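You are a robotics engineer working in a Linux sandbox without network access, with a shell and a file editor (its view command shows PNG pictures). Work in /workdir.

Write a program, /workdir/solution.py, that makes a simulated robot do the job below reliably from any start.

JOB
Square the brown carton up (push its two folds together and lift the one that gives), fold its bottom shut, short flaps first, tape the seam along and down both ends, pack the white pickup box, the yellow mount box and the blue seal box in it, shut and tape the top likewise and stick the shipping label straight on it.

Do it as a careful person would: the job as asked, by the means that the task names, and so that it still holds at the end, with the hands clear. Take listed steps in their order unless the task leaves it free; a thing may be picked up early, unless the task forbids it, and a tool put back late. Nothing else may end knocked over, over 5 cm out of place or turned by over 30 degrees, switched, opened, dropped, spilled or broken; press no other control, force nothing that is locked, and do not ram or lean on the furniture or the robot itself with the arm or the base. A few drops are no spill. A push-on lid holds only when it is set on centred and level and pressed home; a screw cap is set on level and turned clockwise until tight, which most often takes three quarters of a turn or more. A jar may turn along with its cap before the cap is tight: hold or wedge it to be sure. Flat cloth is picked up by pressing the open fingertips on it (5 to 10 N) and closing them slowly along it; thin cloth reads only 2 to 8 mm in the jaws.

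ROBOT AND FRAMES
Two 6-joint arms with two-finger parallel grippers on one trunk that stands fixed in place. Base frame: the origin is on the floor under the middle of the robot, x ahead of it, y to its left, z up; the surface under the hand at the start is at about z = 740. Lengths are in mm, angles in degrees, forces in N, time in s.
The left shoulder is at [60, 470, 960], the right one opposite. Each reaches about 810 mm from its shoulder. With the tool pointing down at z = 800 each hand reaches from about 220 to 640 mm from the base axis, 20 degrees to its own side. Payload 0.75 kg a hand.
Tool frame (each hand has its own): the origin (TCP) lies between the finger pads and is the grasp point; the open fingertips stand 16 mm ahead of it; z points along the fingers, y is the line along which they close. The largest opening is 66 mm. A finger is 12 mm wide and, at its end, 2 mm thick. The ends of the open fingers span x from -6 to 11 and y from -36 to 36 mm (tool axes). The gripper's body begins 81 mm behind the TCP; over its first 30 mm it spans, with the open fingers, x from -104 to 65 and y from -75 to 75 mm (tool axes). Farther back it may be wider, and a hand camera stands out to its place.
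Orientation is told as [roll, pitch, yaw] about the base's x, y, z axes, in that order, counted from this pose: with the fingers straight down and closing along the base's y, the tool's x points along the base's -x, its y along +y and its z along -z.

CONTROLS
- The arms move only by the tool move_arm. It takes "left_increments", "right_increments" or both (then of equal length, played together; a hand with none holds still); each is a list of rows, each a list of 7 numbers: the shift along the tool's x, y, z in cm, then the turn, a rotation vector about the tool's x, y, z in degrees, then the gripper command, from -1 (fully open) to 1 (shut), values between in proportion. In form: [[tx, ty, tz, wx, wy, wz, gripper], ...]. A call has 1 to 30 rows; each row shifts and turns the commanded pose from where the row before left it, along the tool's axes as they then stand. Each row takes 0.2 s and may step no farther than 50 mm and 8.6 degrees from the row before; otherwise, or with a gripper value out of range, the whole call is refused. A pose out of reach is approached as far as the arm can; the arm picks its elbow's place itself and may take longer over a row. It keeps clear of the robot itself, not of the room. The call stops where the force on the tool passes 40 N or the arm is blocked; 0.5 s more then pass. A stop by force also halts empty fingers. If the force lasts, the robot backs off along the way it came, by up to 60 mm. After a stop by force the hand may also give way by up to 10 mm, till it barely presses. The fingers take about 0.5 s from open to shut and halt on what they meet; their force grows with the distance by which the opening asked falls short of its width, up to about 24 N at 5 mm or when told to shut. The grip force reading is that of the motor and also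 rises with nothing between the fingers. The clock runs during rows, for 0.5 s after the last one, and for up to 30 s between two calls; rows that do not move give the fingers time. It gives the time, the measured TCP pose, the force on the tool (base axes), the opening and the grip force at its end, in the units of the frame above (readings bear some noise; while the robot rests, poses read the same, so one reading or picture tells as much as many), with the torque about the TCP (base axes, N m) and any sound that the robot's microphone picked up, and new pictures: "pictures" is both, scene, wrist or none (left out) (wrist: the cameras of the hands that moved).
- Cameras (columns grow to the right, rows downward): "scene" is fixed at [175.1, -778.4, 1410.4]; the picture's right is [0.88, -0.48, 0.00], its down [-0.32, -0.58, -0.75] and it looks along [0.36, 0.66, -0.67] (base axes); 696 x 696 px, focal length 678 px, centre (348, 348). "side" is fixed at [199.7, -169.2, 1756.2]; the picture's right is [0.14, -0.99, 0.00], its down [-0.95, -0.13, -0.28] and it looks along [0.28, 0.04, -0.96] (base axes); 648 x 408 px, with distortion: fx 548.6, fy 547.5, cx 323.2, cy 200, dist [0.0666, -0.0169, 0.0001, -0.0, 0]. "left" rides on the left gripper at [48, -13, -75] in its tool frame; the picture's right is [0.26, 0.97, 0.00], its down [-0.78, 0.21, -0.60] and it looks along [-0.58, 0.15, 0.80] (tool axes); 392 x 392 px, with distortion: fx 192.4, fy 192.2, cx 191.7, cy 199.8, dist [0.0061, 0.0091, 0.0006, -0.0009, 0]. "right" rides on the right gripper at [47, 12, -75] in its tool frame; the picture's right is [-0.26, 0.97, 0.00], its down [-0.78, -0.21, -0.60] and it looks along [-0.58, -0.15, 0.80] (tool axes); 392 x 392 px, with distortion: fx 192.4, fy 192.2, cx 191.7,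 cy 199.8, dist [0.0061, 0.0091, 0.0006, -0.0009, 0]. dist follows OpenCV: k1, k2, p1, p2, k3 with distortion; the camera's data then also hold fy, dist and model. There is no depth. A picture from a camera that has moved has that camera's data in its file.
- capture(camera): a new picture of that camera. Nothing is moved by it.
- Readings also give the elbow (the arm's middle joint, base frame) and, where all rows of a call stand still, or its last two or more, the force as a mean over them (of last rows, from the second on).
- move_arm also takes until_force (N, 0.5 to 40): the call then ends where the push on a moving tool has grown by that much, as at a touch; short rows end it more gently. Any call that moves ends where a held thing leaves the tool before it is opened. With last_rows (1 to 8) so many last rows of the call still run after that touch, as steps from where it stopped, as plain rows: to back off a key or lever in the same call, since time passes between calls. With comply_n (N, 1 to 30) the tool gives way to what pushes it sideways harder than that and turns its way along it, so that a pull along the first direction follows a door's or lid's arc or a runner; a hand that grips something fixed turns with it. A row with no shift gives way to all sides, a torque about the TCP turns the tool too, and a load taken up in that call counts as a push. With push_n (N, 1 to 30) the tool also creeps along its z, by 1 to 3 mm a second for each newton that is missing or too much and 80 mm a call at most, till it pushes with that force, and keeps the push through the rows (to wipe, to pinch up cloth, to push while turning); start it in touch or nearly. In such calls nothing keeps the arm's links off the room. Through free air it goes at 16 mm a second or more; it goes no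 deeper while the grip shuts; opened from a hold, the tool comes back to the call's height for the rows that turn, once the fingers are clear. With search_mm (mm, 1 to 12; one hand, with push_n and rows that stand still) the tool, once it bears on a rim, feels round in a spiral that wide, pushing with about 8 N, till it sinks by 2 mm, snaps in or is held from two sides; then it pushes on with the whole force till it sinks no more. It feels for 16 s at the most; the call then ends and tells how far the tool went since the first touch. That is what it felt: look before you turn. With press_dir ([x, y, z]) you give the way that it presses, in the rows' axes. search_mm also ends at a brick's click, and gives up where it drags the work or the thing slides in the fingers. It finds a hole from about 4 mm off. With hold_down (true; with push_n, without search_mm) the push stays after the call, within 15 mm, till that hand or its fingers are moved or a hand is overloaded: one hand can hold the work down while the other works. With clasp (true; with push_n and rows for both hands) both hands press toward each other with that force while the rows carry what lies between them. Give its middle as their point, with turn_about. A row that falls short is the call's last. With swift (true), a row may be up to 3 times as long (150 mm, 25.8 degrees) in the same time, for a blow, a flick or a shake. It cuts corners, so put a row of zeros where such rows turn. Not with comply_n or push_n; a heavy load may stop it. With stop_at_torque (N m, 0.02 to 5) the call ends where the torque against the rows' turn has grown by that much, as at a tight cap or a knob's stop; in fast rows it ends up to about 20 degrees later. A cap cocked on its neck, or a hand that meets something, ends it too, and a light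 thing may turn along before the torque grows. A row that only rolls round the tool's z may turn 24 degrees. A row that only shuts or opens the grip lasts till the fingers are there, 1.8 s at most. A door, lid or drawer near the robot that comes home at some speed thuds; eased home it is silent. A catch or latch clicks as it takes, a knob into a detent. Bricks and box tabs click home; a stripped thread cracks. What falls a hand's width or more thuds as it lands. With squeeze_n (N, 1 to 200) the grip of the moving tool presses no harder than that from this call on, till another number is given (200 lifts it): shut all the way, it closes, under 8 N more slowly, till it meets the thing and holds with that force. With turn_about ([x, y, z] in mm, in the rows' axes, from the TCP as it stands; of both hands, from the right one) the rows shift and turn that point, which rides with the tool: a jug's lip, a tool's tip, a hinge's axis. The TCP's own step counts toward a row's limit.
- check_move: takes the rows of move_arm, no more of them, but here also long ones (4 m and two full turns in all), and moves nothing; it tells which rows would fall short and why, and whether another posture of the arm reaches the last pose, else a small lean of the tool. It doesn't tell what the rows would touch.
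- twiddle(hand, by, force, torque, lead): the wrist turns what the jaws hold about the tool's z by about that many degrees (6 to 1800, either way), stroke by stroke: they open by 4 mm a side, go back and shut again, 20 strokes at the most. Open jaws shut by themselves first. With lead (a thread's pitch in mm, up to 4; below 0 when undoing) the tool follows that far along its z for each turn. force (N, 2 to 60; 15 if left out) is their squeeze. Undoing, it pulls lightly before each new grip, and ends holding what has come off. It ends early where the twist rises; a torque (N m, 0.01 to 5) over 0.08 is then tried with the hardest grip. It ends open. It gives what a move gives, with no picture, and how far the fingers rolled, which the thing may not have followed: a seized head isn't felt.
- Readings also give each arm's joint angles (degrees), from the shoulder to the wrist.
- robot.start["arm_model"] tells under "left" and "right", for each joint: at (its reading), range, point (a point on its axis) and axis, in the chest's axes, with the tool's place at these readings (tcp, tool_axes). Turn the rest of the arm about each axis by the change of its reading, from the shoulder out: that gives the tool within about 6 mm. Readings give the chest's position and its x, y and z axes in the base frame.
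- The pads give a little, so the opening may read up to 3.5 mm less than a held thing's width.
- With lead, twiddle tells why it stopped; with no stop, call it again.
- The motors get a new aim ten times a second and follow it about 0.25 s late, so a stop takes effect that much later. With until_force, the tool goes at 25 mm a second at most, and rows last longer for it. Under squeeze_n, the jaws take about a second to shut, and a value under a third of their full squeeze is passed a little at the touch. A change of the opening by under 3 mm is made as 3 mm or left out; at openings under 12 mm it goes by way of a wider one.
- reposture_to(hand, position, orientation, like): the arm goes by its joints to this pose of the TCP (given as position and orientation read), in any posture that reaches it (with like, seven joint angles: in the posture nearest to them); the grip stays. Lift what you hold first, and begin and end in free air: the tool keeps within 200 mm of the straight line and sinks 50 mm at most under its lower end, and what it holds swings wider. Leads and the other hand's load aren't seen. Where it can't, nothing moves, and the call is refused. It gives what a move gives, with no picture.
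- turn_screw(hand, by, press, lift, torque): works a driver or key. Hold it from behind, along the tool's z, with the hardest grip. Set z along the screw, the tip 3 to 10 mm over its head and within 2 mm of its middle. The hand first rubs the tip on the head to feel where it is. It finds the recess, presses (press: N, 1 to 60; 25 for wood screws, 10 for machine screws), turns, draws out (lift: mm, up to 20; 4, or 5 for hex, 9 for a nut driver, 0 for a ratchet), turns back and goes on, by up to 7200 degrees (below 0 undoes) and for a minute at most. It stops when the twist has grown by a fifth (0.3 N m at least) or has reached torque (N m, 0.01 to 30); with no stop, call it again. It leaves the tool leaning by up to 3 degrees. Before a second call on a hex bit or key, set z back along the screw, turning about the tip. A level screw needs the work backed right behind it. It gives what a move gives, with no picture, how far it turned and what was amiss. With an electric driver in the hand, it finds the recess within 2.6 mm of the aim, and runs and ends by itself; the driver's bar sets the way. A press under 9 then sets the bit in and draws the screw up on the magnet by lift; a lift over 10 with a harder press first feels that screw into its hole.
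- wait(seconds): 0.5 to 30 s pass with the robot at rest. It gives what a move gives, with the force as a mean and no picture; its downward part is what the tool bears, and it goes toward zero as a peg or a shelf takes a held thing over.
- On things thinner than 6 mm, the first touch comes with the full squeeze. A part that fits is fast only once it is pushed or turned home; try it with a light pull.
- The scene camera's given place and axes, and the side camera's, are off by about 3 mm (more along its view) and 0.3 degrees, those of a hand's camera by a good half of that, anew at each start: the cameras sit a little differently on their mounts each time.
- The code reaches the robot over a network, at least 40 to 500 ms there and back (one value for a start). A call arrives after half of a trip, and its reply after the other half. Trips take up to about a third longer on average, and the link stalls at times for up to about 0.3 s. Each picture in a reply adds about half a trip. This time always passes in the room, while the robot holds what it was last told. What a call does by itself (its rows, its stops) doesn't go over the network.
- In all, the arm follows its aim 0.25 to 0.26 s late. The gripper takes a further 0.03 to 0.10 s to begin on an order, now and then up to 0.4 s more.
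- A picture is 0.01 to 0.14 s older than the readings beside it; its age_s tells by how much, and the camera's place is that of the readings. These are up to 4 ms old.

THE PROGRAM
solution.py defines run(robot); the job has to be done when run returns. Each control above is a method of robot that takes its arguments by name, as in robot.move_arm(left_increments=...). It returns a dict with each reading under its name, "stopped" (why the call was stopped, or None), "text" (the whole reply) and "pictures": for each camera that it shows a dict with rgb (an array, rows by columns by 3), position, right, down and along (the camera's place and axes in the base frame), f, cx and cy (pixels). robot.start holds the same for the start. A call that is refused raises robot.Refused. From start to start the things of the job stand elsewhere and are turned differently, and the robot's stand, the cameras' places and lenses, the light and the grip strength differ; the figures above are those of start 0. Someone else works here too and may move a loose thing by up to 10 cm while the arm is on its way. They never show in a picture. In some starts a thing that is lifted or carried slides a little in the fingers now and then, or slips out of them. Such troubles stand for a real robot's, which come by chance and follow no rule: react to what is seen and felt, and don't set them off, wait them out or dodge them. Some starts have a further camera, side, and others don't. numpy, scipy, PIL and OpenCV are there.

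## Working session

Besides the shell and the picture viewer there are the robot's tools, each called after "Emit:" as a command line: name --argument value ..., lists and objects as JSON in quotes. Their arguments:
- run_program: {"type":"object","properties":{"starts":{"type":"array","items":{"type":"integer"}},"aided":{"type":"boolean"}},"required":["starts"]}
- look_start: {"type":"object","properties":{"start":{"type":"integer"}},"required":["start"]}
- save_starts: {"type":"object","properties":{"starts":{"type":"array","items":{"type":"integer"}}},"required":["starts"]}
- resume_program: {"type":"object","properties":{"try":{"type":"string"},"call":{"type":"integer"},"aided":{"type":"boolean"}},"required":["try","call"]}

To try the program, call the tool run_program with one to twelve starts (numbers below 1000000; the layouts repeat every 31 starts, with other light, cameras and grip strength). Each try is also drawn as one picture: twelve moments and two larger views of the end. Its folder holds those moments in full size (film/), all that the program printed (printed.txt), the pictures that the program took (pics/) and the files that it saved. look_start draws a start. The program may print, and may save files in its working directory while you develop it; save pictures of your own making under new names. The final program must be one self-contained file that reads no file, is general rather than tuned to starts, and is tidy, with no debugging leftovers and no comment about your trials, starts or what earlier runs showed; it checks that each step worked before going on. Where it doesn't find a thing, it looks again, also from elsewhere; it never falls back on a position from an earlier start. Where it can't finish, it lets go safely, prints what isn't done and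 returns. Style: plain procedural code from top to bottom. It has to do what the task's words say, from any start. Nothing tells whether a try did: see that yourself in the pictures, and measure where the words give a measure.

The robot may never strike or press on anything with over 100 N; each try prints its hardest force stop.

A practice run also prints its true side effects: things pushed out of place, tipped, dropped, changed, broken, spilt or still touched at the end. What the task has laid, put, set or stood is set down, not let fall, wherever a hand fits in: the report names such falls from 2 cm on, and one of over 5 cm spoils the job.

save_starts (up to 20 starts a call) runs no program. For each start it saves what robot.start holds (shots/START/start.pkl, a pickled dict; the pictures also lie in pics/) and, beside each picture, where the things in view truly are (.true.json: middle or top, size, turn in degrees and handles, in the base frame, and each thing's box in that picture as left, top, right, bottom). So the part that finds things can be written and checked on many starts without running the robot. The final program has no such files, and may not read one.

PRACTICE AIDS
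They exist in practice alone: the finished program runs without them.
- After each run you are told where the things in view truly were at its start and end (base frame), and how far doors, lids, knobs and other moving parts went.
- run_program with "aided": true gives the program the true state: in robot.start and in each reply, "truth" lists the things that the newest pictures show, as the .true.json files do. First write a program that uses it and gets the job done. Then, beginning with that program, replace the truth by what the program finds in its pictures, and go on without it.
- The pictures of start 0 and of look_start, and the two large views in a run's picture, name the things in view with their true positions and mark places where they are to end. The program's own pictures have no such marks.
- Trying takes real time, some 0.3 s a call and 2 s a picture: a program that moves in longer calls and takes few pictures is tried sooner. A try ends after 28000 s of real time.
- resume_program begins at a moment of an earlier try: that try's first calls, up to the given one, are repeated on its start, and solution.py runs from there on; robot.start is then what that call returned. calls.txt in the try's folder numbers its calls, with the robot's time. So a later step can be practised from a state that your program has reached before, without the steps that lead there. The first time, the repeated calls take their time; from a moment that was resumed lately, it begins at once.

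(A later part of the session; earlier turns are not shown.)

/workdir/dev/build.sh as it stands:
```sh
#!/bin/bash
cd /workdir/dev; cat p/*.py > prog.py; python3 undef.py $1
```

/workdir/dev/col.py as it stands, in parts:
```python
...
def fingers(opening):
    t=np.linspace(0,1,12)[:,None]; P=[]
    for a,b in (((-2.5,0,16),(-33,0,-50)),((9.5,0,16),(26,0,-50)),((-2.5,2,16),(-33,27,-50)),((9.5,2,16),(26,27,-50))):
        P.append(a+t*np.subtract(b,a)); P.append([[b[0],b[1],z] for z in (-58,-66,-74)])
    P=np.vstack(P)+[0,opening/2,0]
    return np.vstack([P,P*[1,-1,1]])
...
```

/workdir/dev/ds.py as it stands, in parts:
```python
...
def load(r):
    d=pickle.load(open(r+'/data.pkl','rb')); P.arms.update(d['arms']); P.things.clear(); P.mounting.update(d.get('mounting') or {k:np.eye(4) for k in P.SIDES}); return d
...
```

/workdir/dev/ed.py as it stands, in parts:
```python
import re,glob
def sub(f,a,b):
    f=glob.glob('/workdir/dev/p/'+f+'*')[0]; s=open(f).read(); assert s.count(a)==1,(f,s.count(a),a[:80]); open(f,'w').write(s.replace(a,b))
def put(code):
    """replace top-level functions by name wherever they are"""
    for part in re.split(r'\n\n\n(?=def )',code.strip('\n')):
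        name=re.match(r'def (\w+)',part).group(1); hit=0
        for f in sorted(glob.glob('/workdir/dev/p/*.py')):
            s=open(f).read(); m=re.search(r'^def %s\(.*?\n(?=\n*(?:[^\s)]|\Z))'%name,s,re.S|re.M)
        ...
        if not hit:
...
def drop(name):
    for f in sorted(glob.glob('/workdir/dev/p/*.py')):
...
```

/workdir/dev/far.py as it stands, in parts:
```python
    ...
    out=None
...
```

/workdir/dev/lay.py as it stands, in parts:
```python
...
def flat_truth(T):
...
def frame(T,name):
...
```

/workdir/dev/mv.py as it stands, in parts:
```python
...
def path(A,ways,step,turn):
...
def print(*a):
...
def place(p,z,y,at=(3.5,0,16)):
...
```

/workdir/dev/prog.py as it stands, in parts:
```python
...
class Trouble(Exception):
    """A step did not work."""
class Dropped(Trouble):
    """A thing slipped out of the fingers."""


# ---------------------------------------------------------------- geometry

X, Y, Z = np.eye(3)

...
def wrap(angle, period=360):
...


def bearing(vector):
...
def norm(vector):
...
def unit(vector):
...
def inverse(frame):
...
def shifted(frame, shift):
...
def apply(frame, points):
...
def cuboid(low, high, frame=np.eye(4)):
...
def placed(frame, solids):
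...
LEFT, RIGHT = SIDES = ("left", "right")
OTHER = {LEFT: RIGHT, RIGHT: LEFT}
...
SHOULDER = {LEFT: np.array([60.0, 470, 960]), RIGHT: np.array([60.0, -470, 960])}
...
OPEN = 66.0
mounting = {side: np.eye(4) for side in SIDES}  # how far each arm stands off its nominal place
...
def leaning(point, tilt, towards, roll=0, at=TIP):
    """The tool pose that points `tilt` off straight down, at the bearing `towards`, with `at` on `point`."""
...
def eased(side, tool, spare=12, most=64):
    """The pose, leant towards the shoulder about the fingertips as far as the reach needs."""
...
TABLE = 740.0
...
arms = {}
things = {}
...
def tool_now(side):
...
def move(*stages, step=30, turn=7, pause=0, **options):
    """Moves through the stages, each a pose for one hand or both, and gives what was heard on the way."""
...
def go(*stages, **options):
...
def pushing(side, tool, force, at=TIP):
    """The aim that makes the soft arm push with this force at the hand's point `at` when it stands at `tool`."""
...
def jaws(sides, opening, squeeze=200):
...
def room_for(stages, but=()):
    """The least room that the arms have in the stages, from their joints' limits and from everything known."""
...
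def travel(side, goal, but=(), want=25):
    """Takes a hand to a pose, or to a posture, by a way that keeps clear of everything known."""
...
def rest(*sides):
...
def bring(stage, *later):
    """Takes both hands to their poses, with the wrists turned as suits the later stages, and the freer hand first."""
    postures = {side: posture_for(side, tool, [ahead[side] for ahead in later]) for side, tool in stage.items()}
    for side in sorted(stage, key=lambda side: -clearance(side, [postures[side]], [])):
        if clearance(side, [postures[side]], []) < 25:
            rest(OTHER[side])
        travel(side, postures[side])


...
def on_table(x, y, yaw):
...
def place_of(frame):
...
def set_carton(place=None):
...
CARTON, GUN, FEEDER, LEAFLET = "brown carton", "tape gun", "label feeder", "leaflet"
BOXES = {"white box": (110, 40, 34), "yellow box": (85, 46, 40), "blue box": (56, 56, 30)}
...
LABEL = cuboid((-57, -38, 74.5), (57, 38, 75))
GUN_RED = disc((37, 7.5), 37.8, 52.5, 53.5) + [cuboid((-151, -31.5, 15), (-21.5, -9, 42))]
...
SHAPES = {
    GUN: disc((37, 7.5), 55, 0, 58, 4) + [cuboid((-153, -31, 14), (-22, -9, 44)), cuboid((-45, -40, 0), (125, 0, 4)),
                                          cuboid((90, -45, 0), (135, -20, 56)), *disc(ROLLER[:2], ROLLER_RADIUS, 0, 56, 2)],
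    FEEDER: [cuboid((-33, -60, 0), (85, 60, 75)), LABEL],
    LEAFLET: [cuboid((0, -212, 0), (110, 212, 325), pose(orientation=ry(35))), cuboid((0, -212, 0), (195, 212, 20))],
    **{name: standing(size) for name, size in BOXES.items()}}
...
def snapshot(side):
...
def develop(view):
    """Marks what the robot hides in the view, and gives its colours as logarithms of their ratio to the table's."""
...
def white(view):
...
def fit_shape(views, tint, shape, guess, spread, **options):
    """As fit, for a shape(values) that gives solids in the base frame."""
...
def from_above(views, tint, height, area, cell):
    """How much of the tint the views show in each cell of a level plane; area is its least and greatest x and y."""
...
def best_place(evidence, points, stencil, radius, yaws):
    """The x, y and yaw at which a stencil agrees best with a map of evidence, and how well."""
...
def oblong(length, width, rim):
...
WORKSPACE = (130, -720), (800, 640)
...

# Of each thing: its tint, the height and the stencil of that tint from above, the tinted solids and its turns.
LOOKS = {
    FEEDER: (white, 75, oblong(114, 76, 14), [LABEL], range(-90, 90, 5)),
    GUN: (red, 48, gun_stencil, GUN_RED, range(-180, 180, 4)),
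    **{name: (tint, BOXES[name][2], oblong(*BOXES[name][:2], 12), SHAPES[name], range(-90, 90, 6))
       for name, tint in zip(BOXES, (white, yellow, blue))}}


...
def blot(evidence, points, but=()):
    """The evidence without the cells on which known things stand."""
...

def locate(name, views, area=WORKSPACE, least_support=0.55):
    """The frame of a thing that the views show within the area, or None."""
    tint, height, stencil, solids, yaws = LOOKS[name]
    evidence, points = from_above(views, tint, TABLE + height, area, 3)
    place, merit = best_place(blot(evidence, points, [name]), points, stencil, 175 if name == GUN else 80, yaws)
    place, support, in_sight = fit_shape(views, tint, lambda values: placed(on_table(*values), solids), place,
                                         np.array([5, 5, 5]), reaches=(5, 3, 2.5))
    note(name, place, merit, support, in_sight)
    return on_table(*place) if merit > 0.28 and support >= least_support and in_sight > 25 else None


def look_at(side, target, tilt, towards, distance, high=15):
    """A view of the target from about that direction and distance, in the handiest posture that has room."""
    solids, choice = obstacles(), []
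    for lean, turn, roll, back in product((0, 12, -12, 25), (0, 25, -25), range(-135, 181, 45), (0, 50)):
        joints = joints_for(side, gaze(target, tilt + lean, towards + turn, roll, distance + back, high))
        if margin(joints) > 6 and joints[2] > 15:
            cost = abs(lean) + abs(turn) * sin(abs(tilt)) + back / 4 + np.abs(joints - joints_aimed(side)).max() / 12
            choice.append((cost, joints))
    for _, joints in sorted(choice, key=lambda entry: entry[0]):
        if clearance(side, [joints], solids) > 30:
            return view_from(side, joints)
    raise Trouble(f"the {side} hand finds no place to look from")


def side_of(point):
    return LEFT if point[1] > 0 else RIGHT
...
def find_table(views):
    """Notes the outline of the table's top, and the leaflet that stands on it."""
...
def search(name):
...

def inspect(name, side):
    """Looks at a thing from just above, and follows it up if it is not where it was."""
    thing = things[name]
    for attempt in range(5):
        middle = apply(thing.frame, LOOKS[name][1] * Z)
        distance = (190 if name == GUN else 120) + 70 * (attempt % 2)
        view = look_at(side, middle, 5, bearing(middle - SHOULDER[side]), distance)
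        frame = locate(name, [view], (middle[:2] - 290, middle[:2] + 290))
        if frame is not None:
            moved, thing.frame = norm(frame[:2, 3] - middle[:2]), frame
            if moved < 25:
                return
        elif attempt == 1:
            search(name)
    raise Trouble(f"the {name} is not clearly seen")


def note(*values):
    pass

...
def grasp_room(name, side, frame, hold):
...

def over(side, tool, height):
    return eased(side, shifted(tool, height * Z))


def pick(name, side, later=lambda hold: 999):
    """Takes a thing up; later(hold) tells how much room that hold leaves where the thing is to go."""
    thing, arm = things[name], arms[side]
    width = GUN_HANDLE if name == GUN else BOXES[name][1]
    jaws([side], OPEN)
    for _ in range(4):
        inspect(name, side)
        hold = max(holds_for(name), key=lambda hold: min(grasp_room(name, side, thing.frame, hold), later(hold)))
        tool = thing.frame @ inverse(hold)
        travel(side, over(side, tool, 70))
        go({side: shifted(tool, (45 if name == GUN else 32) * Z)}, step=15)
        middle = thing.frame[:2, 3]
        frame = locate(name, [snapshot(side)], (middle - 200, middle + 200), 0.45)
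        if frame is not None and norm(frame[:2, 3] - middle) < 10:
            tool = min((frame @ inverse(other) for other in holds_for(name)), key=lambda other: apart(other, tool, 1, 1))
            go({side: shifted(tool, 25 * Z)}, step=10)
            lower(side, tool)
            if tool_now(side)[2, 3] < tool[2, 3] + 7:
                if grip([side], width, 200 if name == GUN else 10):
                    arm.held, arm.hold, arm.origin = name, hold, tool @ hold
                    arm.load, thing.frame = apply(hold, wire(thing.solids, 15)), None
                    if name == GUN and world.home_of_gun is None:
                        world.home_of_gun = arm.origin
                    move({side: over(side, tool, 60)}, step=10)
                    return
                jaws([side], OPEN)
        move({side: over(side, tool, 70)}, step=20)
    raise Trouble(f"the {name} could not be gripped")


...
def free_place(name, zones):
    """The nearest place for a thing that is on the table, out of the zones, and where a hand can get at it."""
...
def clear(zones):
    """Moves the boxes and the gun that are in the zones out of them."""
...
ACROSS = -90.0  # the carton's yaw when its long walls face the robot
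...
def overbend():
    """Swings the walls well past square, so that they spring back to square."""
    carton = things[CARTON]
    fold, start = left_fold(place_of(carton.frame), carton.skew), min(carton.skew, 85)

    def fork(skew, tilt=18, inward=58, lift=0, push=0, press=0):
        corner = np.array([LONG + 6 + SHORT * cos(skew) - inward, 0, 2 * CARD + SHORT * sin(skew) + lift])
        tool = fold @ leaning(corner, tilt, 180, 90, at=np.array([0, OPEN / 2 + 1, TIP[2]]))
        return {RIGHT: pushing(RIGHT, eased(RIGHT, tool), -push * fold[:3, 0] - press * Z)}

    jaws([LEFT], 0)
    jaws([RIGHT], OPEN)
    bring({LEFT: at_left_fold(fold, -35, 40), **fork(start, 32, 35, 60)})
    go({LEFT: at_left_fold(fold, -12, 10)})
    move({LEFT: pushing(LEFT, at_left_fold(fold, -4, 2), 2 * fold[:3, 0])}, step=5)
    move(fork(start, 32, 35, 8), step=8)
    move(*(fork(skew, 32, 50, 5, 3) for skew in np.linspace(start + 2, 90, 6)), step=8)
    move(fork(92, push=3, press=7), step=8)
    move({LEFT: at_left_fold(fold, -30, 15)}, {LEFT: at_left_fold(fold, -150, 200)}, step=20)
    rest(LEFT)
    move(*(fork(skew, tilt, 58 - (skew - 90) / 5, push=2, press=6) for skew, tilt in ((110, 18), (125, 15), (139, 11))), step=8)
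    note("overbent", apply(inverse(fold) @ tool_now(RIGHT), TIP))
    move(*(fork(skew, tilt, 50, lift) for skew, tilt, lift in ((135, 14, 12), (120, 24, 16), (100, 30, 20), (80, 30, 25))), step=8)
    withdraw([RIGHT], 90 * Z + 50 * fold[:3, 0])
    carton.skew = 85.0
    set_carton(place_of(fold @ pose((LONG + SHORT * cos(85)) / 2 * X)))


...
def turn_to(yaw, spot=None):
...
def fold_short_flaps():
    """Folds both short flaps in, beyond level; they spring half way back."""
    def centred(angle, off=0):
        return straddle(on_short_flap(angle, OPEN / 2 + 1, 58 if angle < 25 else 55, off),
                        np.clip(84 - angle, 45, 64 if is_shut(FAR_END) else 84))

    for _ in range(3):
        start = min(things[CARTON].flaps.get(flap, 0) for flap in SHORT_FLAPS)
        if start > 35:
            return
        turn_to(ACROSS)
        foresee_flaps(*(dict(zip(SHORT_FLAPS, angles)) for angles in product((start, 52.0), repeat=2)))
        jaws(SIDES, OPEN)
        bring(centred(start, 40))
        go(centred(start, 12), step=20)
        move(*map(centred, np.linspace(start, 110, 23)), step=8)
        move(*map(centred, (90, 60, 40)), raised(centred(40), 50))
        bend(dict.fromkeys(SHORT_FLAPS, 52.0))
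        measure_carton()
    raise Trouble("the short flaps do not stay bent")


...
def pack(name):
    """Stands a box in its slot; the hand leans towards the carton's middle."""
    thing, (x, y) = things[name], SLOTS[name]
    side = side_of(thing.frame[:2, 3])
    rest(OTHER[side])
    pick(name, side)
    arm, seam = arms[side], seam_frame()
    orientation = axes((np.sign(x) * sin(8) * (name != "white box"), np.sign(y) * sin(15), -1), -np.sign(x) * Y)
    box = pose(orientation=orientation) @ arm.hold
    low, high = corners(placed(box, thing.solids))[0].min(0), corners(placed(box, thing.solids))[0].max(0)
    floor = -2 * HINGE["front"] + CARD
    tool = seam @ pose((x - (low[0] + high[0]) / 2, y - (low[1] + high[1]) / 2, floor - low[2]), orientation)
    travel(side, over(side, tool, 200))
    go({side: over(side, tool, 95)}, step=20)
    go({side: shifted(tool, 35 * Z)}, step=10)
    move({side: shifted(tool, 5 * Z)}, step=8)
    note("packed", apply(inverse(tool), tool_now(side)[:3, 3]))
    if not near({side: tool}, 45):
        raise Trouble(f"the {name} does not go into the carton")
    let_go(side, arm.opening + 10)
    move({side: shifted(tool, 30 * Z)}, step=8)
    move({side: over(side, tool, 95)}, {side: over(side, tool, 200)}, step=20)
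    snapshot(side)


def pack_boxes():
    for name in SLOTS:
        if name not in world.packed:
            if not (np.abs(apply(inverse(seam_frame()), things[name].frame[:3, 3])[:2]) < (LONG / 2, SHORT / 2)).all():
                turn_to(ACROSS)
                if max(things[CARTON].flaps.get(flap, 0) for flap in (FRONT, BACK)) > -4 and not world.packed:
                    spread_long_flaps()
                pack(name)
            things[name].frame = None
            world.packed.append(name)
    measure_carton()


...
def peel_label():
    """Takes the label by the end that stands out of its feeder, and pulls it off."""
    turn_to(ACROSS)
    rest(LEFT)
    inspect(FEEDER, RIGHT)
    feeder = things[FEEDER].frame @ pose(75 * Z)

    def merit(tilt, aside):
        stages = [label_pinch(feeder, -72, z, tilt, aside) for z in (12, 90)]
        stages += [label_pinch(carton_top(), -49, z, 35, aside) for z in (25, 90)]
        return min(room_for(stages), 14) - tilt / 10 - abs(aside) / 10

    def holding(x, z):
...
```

View /tmp/a.png

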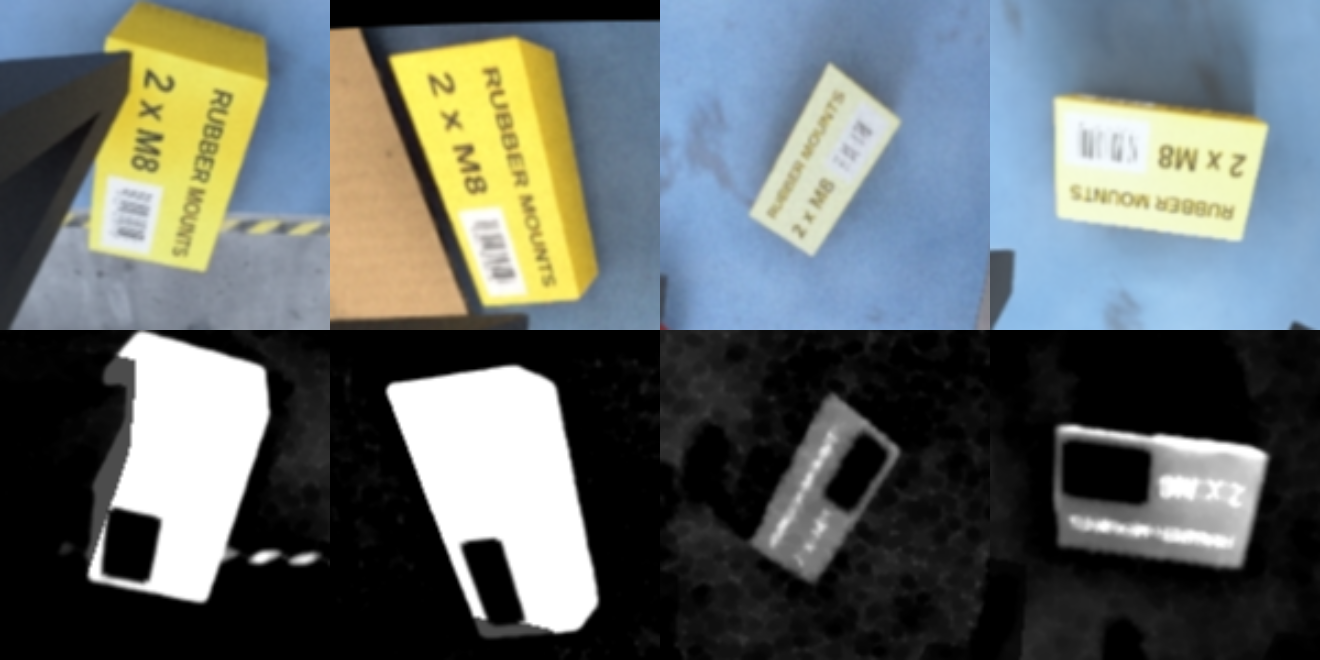

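```bash
cd /workdir/dev; grep -n "locate(\|LOOKS" p/*.py | cut -c1-170; cat > /tmp/e.py <<'E'
from ed import *
sub('3_','''# Of each thing: its tint, the height and the stencil of that tint from above, the tinted solids and its turns.
LOOKS = {
    FEEDER: (white, 75, oblong(114, 76, 14), [LABEL], range(-90, 90, 5)),
    GUN: (red, 48, gun_stencil, GUN_RED, range(-180, 180, 4)),
    **{name: (tint, BOXES[name][2], oblong(*BOXES[name][:2], 12), SHAPES[name], range(-90, 90, 6))
       for name, tint in zip(BOXES, (white, yellow, blue))}}
''','''def box_look(name, tint):
    """The sides of a box may lie in deep shadow, so that only its top has the tint."""
    length, width, height = BOXES[name]
    top = cuboid((-length / 2, -width / 2, height - 0.5), (length / 2, width / 2, height))
    return tint, height, oblong(length, width, 12), [[top], SHAPES[name]], range(-90, 90, 6)


# Of each thing: its tint, the height and the stencil of that tint from above, the tinted shapes and its turns.
LOOKS = {FEEDER: (white, 75, oblong(114, 76, 14), [[LABEL]], range(-90, 90, 5)),
         GUN: (red, 48, gun_stencil, [GUN_RED], range(-180, 180, 4)),
         **{name: box_look(name, tint) for name, tint in zip(BOXES, (white, yellow, blue))}}
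''')
put('''
def locate(name, views, area=WORKSPACE, least_support=0.55):
    """The frame of a thing that the views show within the area, or None."""
    tint, height, stencil, shapes, yaws = LOOKS[name]
    evidence, points = from_above(views, tint, TABLE + height, area, 3)
    evidence, found = blot(evidence, points, [name]), []

    def with_stickers(view):
        return np.maximum(tint(view), white(view)) if name in BOXES else tint(view)

    def shape(values):
        return placed(shifted(on_table(*values[:3]), values[3] * Z), solids)

    for _ in range(3):
        guess, merit = best_place(evidence, points, stencil, 175 if name == GUN else 80, yaws)
        evidence = evidence * (np.linalg.norm(points[..., :2] - guess[:2], axis=2) > 45)
        for turn, solids in product((0, -14, 14), shapes) if merit > 0.25 else ():
            values, support, in_sight = fit_shape(views, with_stickers, shape, [*guess + (0, 0, turn), 0],
                                                  np.array([5, 5, 5, 2]), reaches=(8, 5, 3, 2.5))
            if support >= least_support and in_sight > 25:
                found.append((merit + support, *values[:3]))
            if support > 0.85:
                break
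    note(name, np.array(max(found)[1:]) if found else np.zeros(3), max(found)[0] if found else 0.0)
    return on_table(*max(found)[1:]) if found else None
''')
E
PYTHONPATH=. python3 /tmp/e.py; ./build.sh; cat > t_loc.py <<'E'
import os; os.environ['OMP_NUM_THREADS']=os.environ['OPENBLAS_NUM_THREADS']='1'
import sys,glob,pickle,time,numpy as np
sys.path.insert(0,'/workdir/dev'); import prog as P, lay
np.set_printoptions(suppress=True,precision=0,linewidth=200)
N=[]; P.note=lambda *a:N.append(a)
def err(name,F,T):
    e=P.place_of(F)-P.place_of(T); e[2]=P.wrap(e[2],360 if name==P.GUN else 90 if 'blue' in name else 180); return e
for f in sorted(glob.glob('/workdir/data/*.pkl'))[int(sys.argv[1])::2]:
    d=pickle.load(open(f,'rb')); P.arms.update(d['arms']); P.mounting.update(d['mounting']); P.things.clear(); t=time.time()
    V=[P.develop(v) for v in d['views'] if v.tag=='find_things']; P.things[P.CARTON]=P.SimpleNamespace(upright=False,skew=P.FLAT,flaps={},others=[]); P.set_carton(lay.flat_truth(d['first']))
    out=[f.split('/')[-1][:-4]]
    for n in P.LOOKS: P.things[n]=P.SimpleNamespace(frame=None,solids=P.SHAPES[n])
    for n in P.LOOKS:
        if n=='white box': P.find_table(V)
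        F=P.things[n].frame=P.locate(n,V,least_support=0.3); T=lay.frame(d['first'],n)
        out+=[n[0],'None' if F is None else '%.2f'%N[-1][2], err(n,F,T) if F is not None and T is not None else '?']
    print(*out,'%.0fs'%(time.time()-t)); P.things.clear(); out=[]
    for v in d['views']:
        if v.tag!='pick' or v.name is None: continue
        T=lay.frame(v.truth,v.name)
        if T is None: continue
        F=P.locate(v.name,[P.develop(v)],(T[:2,3]-150,T[:2,3]+150))
        if F is None: out+=[v.call,v.name[0],'None']
        elif N[-1][2]<1.15 or np.abs(err(v.name,F,T)).max()>11 or abs(err(v.name,F,T)[2])>3: out+=[v.call,v.name[0],'%.2f'%N[-1][2],err(v.name,F,T)]
    if out: print('     ',*out)
E
(python3 t_loc.py 0 > /tmp/a.txt 2>&1 & python3 t_loc.py 1 > /tmp/b.txt 2>&1; wait); cat /tmp/a.txt /tmp/b.txt
```

```text
p/3_survey.py:19:LOOKS = {
p/3_survey.py:40:def locate(name, views, area=WORKSPACE, least_support=0.55):
p/3_survey.py:42:    tint, height, stencil, solids, yaws = LOOKS[name]
p/3_survey.py:179:    for name in LOOKS:
p/3_survey.py:182:        things[name].frame = locate(name, views, least_support=0.3)
p/3_survey.py:185:        things[name].frame = locate(name, views, least_support=0)
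p/3_survey.py:186:    for name in LOOKS:
p/3_survey.py:195:        things[name].frame = locate(name, views, least_support=0 if name in BOXES else 0.3)
p/3_survey.py:205:        middle = apply(thing.frame, LOOKS[name][1] * Z)
p/3_survey.py:208:        frame = locate(name, [view], (middle[:2] - 290, middle[:2] + 290))
p/4_handling.py:44:        frame = locate(name, [snapshot(side)], (middle - 200, middle + 200), 0.45)
p/8_pack.py:143:    left_behind = locate(FEEDER, [snapshot(RIGHT)], (feeder[:2, 3] - 150, feeder[:2, 3] + 150))
p/8_pack.py:177:    place, merit = best_place(evidence, points, LOOKS[FEEDER][2], 80, range(-90, 90))
082_start0 l 1.77 [-6.  2. -0.] t 1.31 [-2.  1. -0.] w 1.63 [-6.  3. -0.] y 1.21 [-3.  1. -0.] b 1.55 [-3.  2. -0.] 10s
082_start12 l 1.69 [ 2. -2.  0.] t 1.33 [ 4.  1. -0.] w 1.62 [ 2.  1. -1.] y 0.87 [ 2. -2.  1.] b 1.12 [ 2. -2.  0.] 13s
082_start24 l 1.76 [-10.  -1.  -0.] t 1.39 [-2. -4. -1.] w 1.71 [-8. -1. -0.] y 1.31 [-3. -5. -0.] b 1.62 [-3. -3. -1.] 14s
082_start7 l 1.70 [5. 2. 0.] t 1.27 [ 3.  3. -0.] w 1.58 [6. 2. 1.] y 0.85 [-13. -22.  85.] b 1.61 [2. 1. 1.] 11s
088_start18 l 1.74 [-0.  0. -0.] t 1.14 [ 5.  1. -1.] w 1.59 [0. 3. 0.] y 1.16 [ 4. -0.  1.] b 1.22 [ 1.  2. -3.] 12s
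      112 y 1.11 [ 3.  1. -0.]
088_start20 l 1.55 [-2. -2. -1.] t 1.36 [ 3. -1. -0.] w 1.22 [-0. -2.  0.] y 1.22 [ 1. -1.  0.] b 1.35 [ 2. -1. -1.] 12s
088_start23 l 1.69 [-0.  1. -0.] t 1.15 [ 3.  1. -0.] w 1.33 [ 1.  2. -1.] y 0.73 [ -4. -32.  -0.] b 1.17 [ 0. -3. -1.] 15s
088_start26 l 1.66 [-3. -2. -0.] t 1.57 [-1. -1. -0.] w 1.64 [-3. -1.  0.] y 1.43 [-2. -2.  1.] b 1.75 [-3. -2. -0.] 12s
088_start30 l 1.70 [ 2. -1. -0.] t 1.22 [ 8. -2. -1.] w 1.65 [2. 1. 0.] y 1.29 [ 5. -3.  1.] b 1.44 [ 5. -1.  0.] 14s
088_start7 l 1.70 [5. 3. 0.] t 1.27 [ 2.  3. -0.] w 1.60 [6. 2. 1.] y 0.82 [-10. -24.  85.] b 1.61 [2. 1. 1.] 15s
082_start10 l 1.79 [3. 7. 1.] t 1.26 [-5.  7.  0.] w 1.69 [5. 5. 1.] y 1.21 [-5.  4.  0.] b 1.44 [-5.  5.  1.] 10s
      617 b None 621 b 1.42 [-13.  11.  -0.]
082_start21 l 1.76 [ 8.  0. -0.] t 1.17 [13.  2. -1.] w 1.62 [ 8.  1. -0.] y 0.87 [ -9.  -5. -89.] b 1.48 [11.  1. -0.] 12s
      86 t 1.66 [13.  1. -0.] 90 t 1.55 [14. -1. -0.] 112 y None 525 t 1.54 [14.  0. -1.]
082_start3 l 1.75 [ 5. -1.  0.] t 1.30 [6. 0. 0.] w 1.63 [ 4. -1.  0.] y 1.14 [ 3. -2. -2.] b 1.56 [ 4. -0.  0.] 14s
088_start15 l 1.78 [2. 3. 1.] t 1.09 [-1.  3.  0.] w 1.64 [2. 1. 0.] y 1.06 [-2.  0.  1.] b 1.12 [-2. -0.  0.] 10s
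088_start2 l 1.75 [ 2.  1. -0.] t 1.16 [ 5.  2. -1.] w 1.60 [ 2.  4. -0.] y 0.79 [ 1.  1. -3.] b 1.32 [ 1.  2. -1.] 11s
088_start22 l 1.75 [ 3. -2. -0.] t 1.27 [ 6. -0. -1.] w 1.49 [ 1. -0.  0.] y 0.97 [ 5. -0.  0.] b 1.33 [ 3. -1. -0.] 14s
      592 w None 596 w 0.84 [12. -5. -1.]
088_start25 l 1.72 [-6. -2. -0.] t 1.39 [-1. -1. -0.] w 1.63 [-7. -0. -1.] y 1.31 [-3.  1. -0.] b 1.44 [-4. -2. -0.] 15s
      624 y None
088_start28 l 1.81 [ 0. -1. -0.] t 1.40 [ 7.  1. -1.] w 1.71 [ 1. -0.  0.] y 1.35 [ 5.  1. -0.] b 1.59 [ 4.  0. -1.] 13s
088_start5 l 1.76 [0. 5. 0.] t 1.14 [-0.  5. -0.] w 1.60 [ 1.  5. -0.] y 1.14 [-2.  3. -0.] b 1.27 [-0.  5.  0.] 21s
```

```bash
cd /workdir/dev; cat > /tmp/e.py <<'E'
from ed import *
sub('3_','''    for name in LOOKS:
        if things[name].frame is None:
            search(name)
''','''    for name in LOOKS:
        if things[name].frame is None:
            search(name)
    for name in BOXES:
        inspect(name, side_of(things[name].frame[:2, 3]))
''')
sub('3_','''    evidence, found = blot(evidence, points, [name]), []
''','''    in_reach = np.min([np.linalg.norm((points - shoulder)[..., :2], axis=2) for shoulder in SHOULDER.values()], 0) < 720
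    evidence, found = blot(evidence * in_reach, points, [name]), []
''')
put('''
def inspect(name, side):
    """Looks at a thing from just above, and follows it up if it is not where it was."""
    thing = things[name]
    rest(OTHER[side])
    for attempt in range(5):
        middle, frame = apply(thing.frame, LOOKS[name][1] * Z), None
        distance = (190 if name == GUN else 120) + 70 * (attempt % 2)
        with suppress(OutOfSight):
            view = look_at(side, middle, 5, bearing(middle - SHOULDER[side]), distance)
            frame = locate(name, [view], (middle[:2] - 290, middle[:2] + 290))
        if frame is not None:
            moved, thing.frame = norm(frame[:2, 3] - middle[:2]), frame
            if moved < 25:
                return
        elif attempt == 1:
            search(name)
    raise Trouble(f"the {name} is not clearly seen")
''')
sub('3_','''raise Trouble(f"the {side} hand finds no place to look from")''','''raise OutOfSight(f"the {side} hand finds no place to look from")''')
sub('0_','''    """A thing slipped out of the fingers."""
''','''    """A thing slipped out of the fingers."""


class OutOfSight(Trouble):
    """No camera can be brought to see a place."""
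''')
put('''
def over(side, tool, height):
    return eased(side, shifted(tool, height * Z))


def slide_free(name, side):
    """Presses on a box that stands too close to something to be gripped, and drags it away."""
    frame, goal, (length, _, height) = things[name].frame, free_place(name, []), BOXES[name]
    if goal is None:
        raise Trouble(f"there is no free place for the {name}")
    shift = goal[:3, 3] - frame[:3, 3]

    def room(tool):
        return room_for([{side: shifted(tool, step)} for step in (45 * Z, 0 * Z, shift / 2, shift)], [name, "table"])

    jaws([side], 22)
    slants = [(0, 0), *((14, towards) for towards in range(0, 360, 90))]
    tools = [frame @ leaning(np.array([along * length, 0, height]), tilt, towards, towards + roll)
             for along, (tilt, towards), roll in product((0, -0.22, 0.22), slants, (90, 270, 0, 180))]
    tool = max(tools, key=lambda tool: min(room(tool), 8))
    if room(tool) < 1:
        raise Trouble(f"the {side} hand cannot get at the {name}")
    travel(side, over(side, tool, 70))
    go({side: shifted(tool, 12 * Z)}, step=12)
    move(*({side: pushing(side, shifted(tool, share * shift), 3 * share * unit(shift) - 6 * Z)} for share in (0, 1)), step=6)
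    things[name].frame = shifted(frame, (tool_now(side) - tool)[:3, 3] * (1, 1, 0))
    move({side: shifted(tool_now(side), 15 * Z)}, {side: over(side, tool_now(side), 70)}, step=10)
    jaws([side], OPEN)
''')
sub('4_','''        tool = thing.frame @ inverse(hold)
        travel(side, over(side, tool, 70))
''','''        if name in BOXES and grasp_room(name, side, thing.frame, hold) < 1:
            slide_free(name, side)
            continue
        tool = thing.frame @ inverse(hold)
        travel(side, over(side, tool, 70))
''')
sub('8_','''    rest(OTHER[side])
    pick(name, side)''','''    pick(name, side)''')
sub('8_','''    snapshot(side)


def pack_boxes''','''

def pack_boxes''')
sub('8_','''    rest(LEFT)
    inspect(FEEDER, RIGHT)''','''    inspect(FEEDER, RIGHT)''')
E
PYTHONPATH=. python3 /tmp/e.py; ./build.sh; grep -n "rest(" p/*.py | cut -c1-120; python3 far.py 088 | cut -c1-220
```

```text
p/1_0motion.py:138:            rest_of_path = path[min(nearest(path, tool_now) + 1, len(path) - 1):]
p/1_0motion.py:141:            done += min(short) + nearest(part[min(short):], lambda side: order_for(side, arms[side].r
p/1_0motion.py:156:def nearest(stages, pose_of):
p/1_0motion.py:317:def rest(*sides):
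p/1_0motion.py:328:            rest(OTHER[side])
p/3_survey.py:91:    rest(OTHER[side])
p/3_survey.py:114:    rest(OTHER[side])
p/3_survey.py:227:    rest(OTHER[side])
p/4_handling.py:161:        rest(OTHER[side])
p/5_erect.py:14:        rest(side)
p/5_erect.py:210:    rest(LEFT)
p/6_flaps.py:161:    rest(RIGHT)
p/7_tape.py:118:        rest(side)
p/8_pack.py:193:    rest(RIGHT)
p/9_run.py:56:        rest(RIGHT)
p/9_run.py:63:         ("put the tape gun back", put_gun_back), ("take the hands away", lambda: rest(*SIDES))]
p/9_run.py:85:        rest(side)
15@344 91,18 87,17 110,16r 131,5 132,-12 130,-13r 130,-27 129,-50r 135,-59 | ########
15@762 92,15 90,15 112,14r 127,7 133,-10 130,-14r 129,-24r 130,-49rS 137,-61 | ########
18@403 92,15 87,16 110,14r 129,3 131,-11 129,-11r 128,-26r 128,-49r 133,-62 | ########
2@386 92,16 91,15 111,14r 129,6 133,-12 131,-13r 130,-23 129,-48r 134,-60 | ########
2@779 91,14 88,13 111,13r 128,3 132,-11 130,-11r 129,-24r 128,-50rS 134,-61 | ########
20@326 93,19 88,18r 111,16r 121,14 136,-12 132,-22r 133,-25 133,-51r 143,-62 | ########
20@712 91,18 91,16 112,16r 121,14 135,-11 132,-19r 132,-25 133,-52rS 142,-58 | ########
22@384 92,19 89,17 111,16r 119,15 138,-9 134,-28r 132,-26 135,-56r 154,-62 | ########
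23@323 92,20 90,18 113,16r 126,12 132,-13 130,-24r 129,-24 128,-50r 141,-61 | ########
25@390 90,15 87,16 109,15r 129,5 132,-10 128,-13r 127,-22 126,-51r 133,-59 | ########
25@799 89,14 89,14 111,13r 128,4 130,-11 128,-10r 127,-26 126,-47rS 125,-52 132,-60r | ########
26@362 91,18 89,17 113,16r 128,7 131,-12 128,-13r 127,-22 127,-51r 131,-60 | ########
26@847 91,16 90,15 111,14r 127,9 134,-10 131,-15r 131,-21 131,-52rS 136,-61 | ########
28@435 92,18r 87,16 109,14r 129,6 132,-11 128,-15r 128,-26 131,-63r 145,-63 | ########
28@837 92,15 89,13 112,11r 128,4 131,-12 129,-20r 128,-25 130,-57rS 143,-63 | ########
30@386 93,19 88,17r 110,15r 122,14 135,-9 132,-18r 131,-21 130,-52r 137,-60 | ########
5@384 91,20 91,18r 112,15r 121,14 130,6 141,-11 141,-46 141,-44 141,-53 | ####....
5@534 91,20 90,18 113,16r 119,14 138,-10 137,-43 137,-41 137,-53 165,-60 | ####....
5@680 87,18 89,15r 112,12r 122,11 134,-13 132,-36 134,-40 134,-55 160,-59 | ####....
5@1177 92,21 91,17 111,16 119,15 128,5 147,-11 145,-43 146,-45 146,-54 | ####....
5@1334 91,19 90,16 110,15 119,14 138,-12r 140,-48r 140,-46 140,-56 | ########
7@343 | SAY
7@441 90,17 87,15 109,14r 127,0 132,-14 125,-19r 125,-29 127,-55r 141,-61 | ########
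7@841 | SAY
7@1029 93,-17 96,-23 119,-29 118,0 131,-11 99,-11 68,-30 63,-43 63,-49 105,-63 140,-49 | SAY
```

```bash
cd /workdir/dev; cat > /tmp/e.py <<'E'
from ed import *
sub('3_','''    thing = things[name]
    rest(OTHER[side])
    for attempt in range(5):''','''    thing = things[name]
    for attempt in range(5):''')
sub('3_','''        inspect(name, side_of(things[name].frame[:2, 3]))
''','''        side = side_of(things[name].frame[:2, 3])
        rest(OTHER[side])
        inspect(name, side)
''')
sub('8_','''    side = side_of(thing.frame[:2, 3])
    pick(name, side)''','''    side = side_of(thing.frame[:2, 3])
    rest(OTHER[side])
    pick(name, side)''')
sub('8_','''    turn_to(ACROSS)
    inspect(FEEDER, RIGHT)''','''    turn_to(ACROSS)
    rest(LEFT)
    inspect(FEEDER, RIGHT)''')
E
PYTHONPATH=. python3 /tmp/e.py; ./build.sh
W=130 ./l 088_start7 . 2000 | awk '($1>=343 && $1<=368) || ($1>=841 && $1<=922)' | sed 's/roller/r/' | cut -c1-110
```

```text
343 693 scene held true [381 13 -135] z866 sk87 bB90 fB90 lB90 rB90 bT-3 fT9
343 693 >> run_tape
343 693 >> pick tape gun left
347 700 tape gun [552 401 -51] 0.81 0.94 136 err [1 5 -1]
353 709 tape gun [553 401 -50] 0.69 0.78 114 err [2 5 -0]
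363 732 r [-25 165 -45] [-33 156 -19] [6 7 -10] 
364 734 r [-25 165 -45] [-31 156 -22] [10 13 -21] 
365 735 r [-25 165 -45] [-29 156 -26] [13 19 -25] 
366 736 r [-25 165 -45] [-28 162 -30] [15 22 -25] 
367 737 r [-25 165 -45] [-27 165 -32] [17 22 -25] 
367 737 SAY Could not shut and tape its bottom: the r does not follow the carton. [('shut_and_tape', 1888), ('
368 737 scene trouble true [398 -3 -135] z865 sk87 bB90 fB90 lB90 rB90 bT14
368 737 >> free_hands
841 1715 scene held true [388 7 -135] z792 sk89 bB90 fB90 lB90 bT90 fT90 lT90 rT90
841 1715 >> run_tape
841 1715 >> pick tape gun left
846 1728 tape gun [565 398 -51] 0.81 0.93 151 err [2 4 -0]
851 1736 tape gun [564 399 -51] 0.73 0.81 105 err [1 5 -0]
855 1744 STOP stopped in row 7 (left hand): the held thing left the tool; the commanded pose is now the measur
855 1744 SAY Taking it up again: the tape gun slipped out of the left hand. [('pick', 1177), ('move', 381), ('
856 1744 scene trouble true [388 7 -134] z792 sk89 bB90 fB90 lB90 bT90 fT90 lT90 rT90
857 1745 >> pick tape gun left
861 1752 tape gun [555 398 -48] 0.77 0.93 134 err [1 4 1]
865 1759 tape gun [556 399 -48] 0.72 0.82 124 err [2 5 1]
874 1782 r [-25 165 -45] [-26 163 -42] [1 1 -2] 
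875 1785 r [-25 109 -45] [-24 113 -48] [0 -2 -0] 
876 1786 r [-25 109 -45] [-25 111 -47] [0 -3 1] 
877 1787 r [-25 109 -45] [-25 109 -46] [0 -3 2] 
878 1788 r [-30 125 -40] [-30 120 -41] [0 0 3] 
879 1790 r [-60 115 40] [-57 118 38] [-2 -2 4] 
880 1793 r [-160 0 40] [-160 1 48] [-2 -2 -1] 
881 1795 r [-155 0 -35] [-157 -4 -30] [-1 1 -4] 
882 1796 r [-145 0 -52] [-145 1 -55] [-0 -0 -2] 
883 1798 r [-126 0 -52] [-124 -1 -60] [-0 0 3] 
884 1800 r [-124 0 -30] [-124 2 -38] [-0 -1 9] 
885 1800 r [-124 0 -30] [-124 0 -31] [-0 -1 10] 
886 1802 r [-124 0 -8] [-125 -3 -10] [-0 0 11] rip
887 1804 r [-124 0 -52] [-125 -7 -34] [-0 5 1] 
888 1805 r [-124 0 -30] [-128 -1 -36] [-0 6 5] rip
889 1806 r [-124 0 -8] [-125 2 -14] [-0 4 10] rip
890 1809 r [-124 0 16] [-109 3 27] [-0 2 2] 
891 1810 r [-102 0 18] [-106 2 25] [2 1 2] 
892 1811 r [-96 0 16] [-116 16 -3] [13 -9 0] 
893 1812 r [-96 0 16] [-109 8 -8] [23 -15 0] 
894 1815 r [-92 0 26] [-97 -5 17] [25 -12 0] 
895 1816 r [-92 0 26] [-95 -6 23] [25 -7 0] 
896 1817 r [-86 0 16] [-94 3 1] [25 -10 0] 
897 1818 r [-86 0 16] [-93 7 -6] [25 -14 0] 
900 1824 heard snap
900 1824 r [-30 0 -6] [4 -1 -36] [14 -14 0] snap
901 1826 r [30 0 -6] [56 -2 -37] [5 -13 0] 
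902 1828 r [84 0 -6] [102 3 -35] [-1 -14 0] 
908 1836 r [92 0 -6] [97 -7 -17] [-3 -9 0] 
909 1839 r [96 0 -6] [85 -7 -10] [1 -4 0] 
910 1840 r [112 0 -6] [110 -4 -12] [2 -2 0] 
911 1842 r [128 0 3] [125 -2 5] [5 -1 0] 
912 1843 r [134 0 -12] [125 -2 2] [11 1 0] 
913 1845 r [138 0 -12] [133 -1 1] [14 2 0] 
914 1846 r [142 0 -12] [137 -2 1] [17 3 0] 
915 1848 r [126 0 -12] [110 2 -2] [0 2 -7] 
916 1850 r [110 0 -30] [93 -3 -18] [0 4 -15] 
917 1851 r [110 0 -52] [89 -4 -27] [0 7 -25] 
918 1852 r [110 0 -52] [88 -4 -23] [0 10 -25] 
919 1854 r [110 0 -52] [87 -3 -22] [0 12 -25] 
920 1854 r [110 0 -52] [87 -4 -24] [0 15 -25] 
921 1855 r [110 0 -52] [88 -3 -26] [0 17 -25] 
921 1855 SAY Could not shut and tape its top: the r does not follow the carton. [('shut_and_tape', 1888), ('ru
922 1855 scene trouble true [547 188 -129] z792 sk89 fB90 lB90 bT90 fT84 lT90 rT90
922 1855 >> free_hands
```

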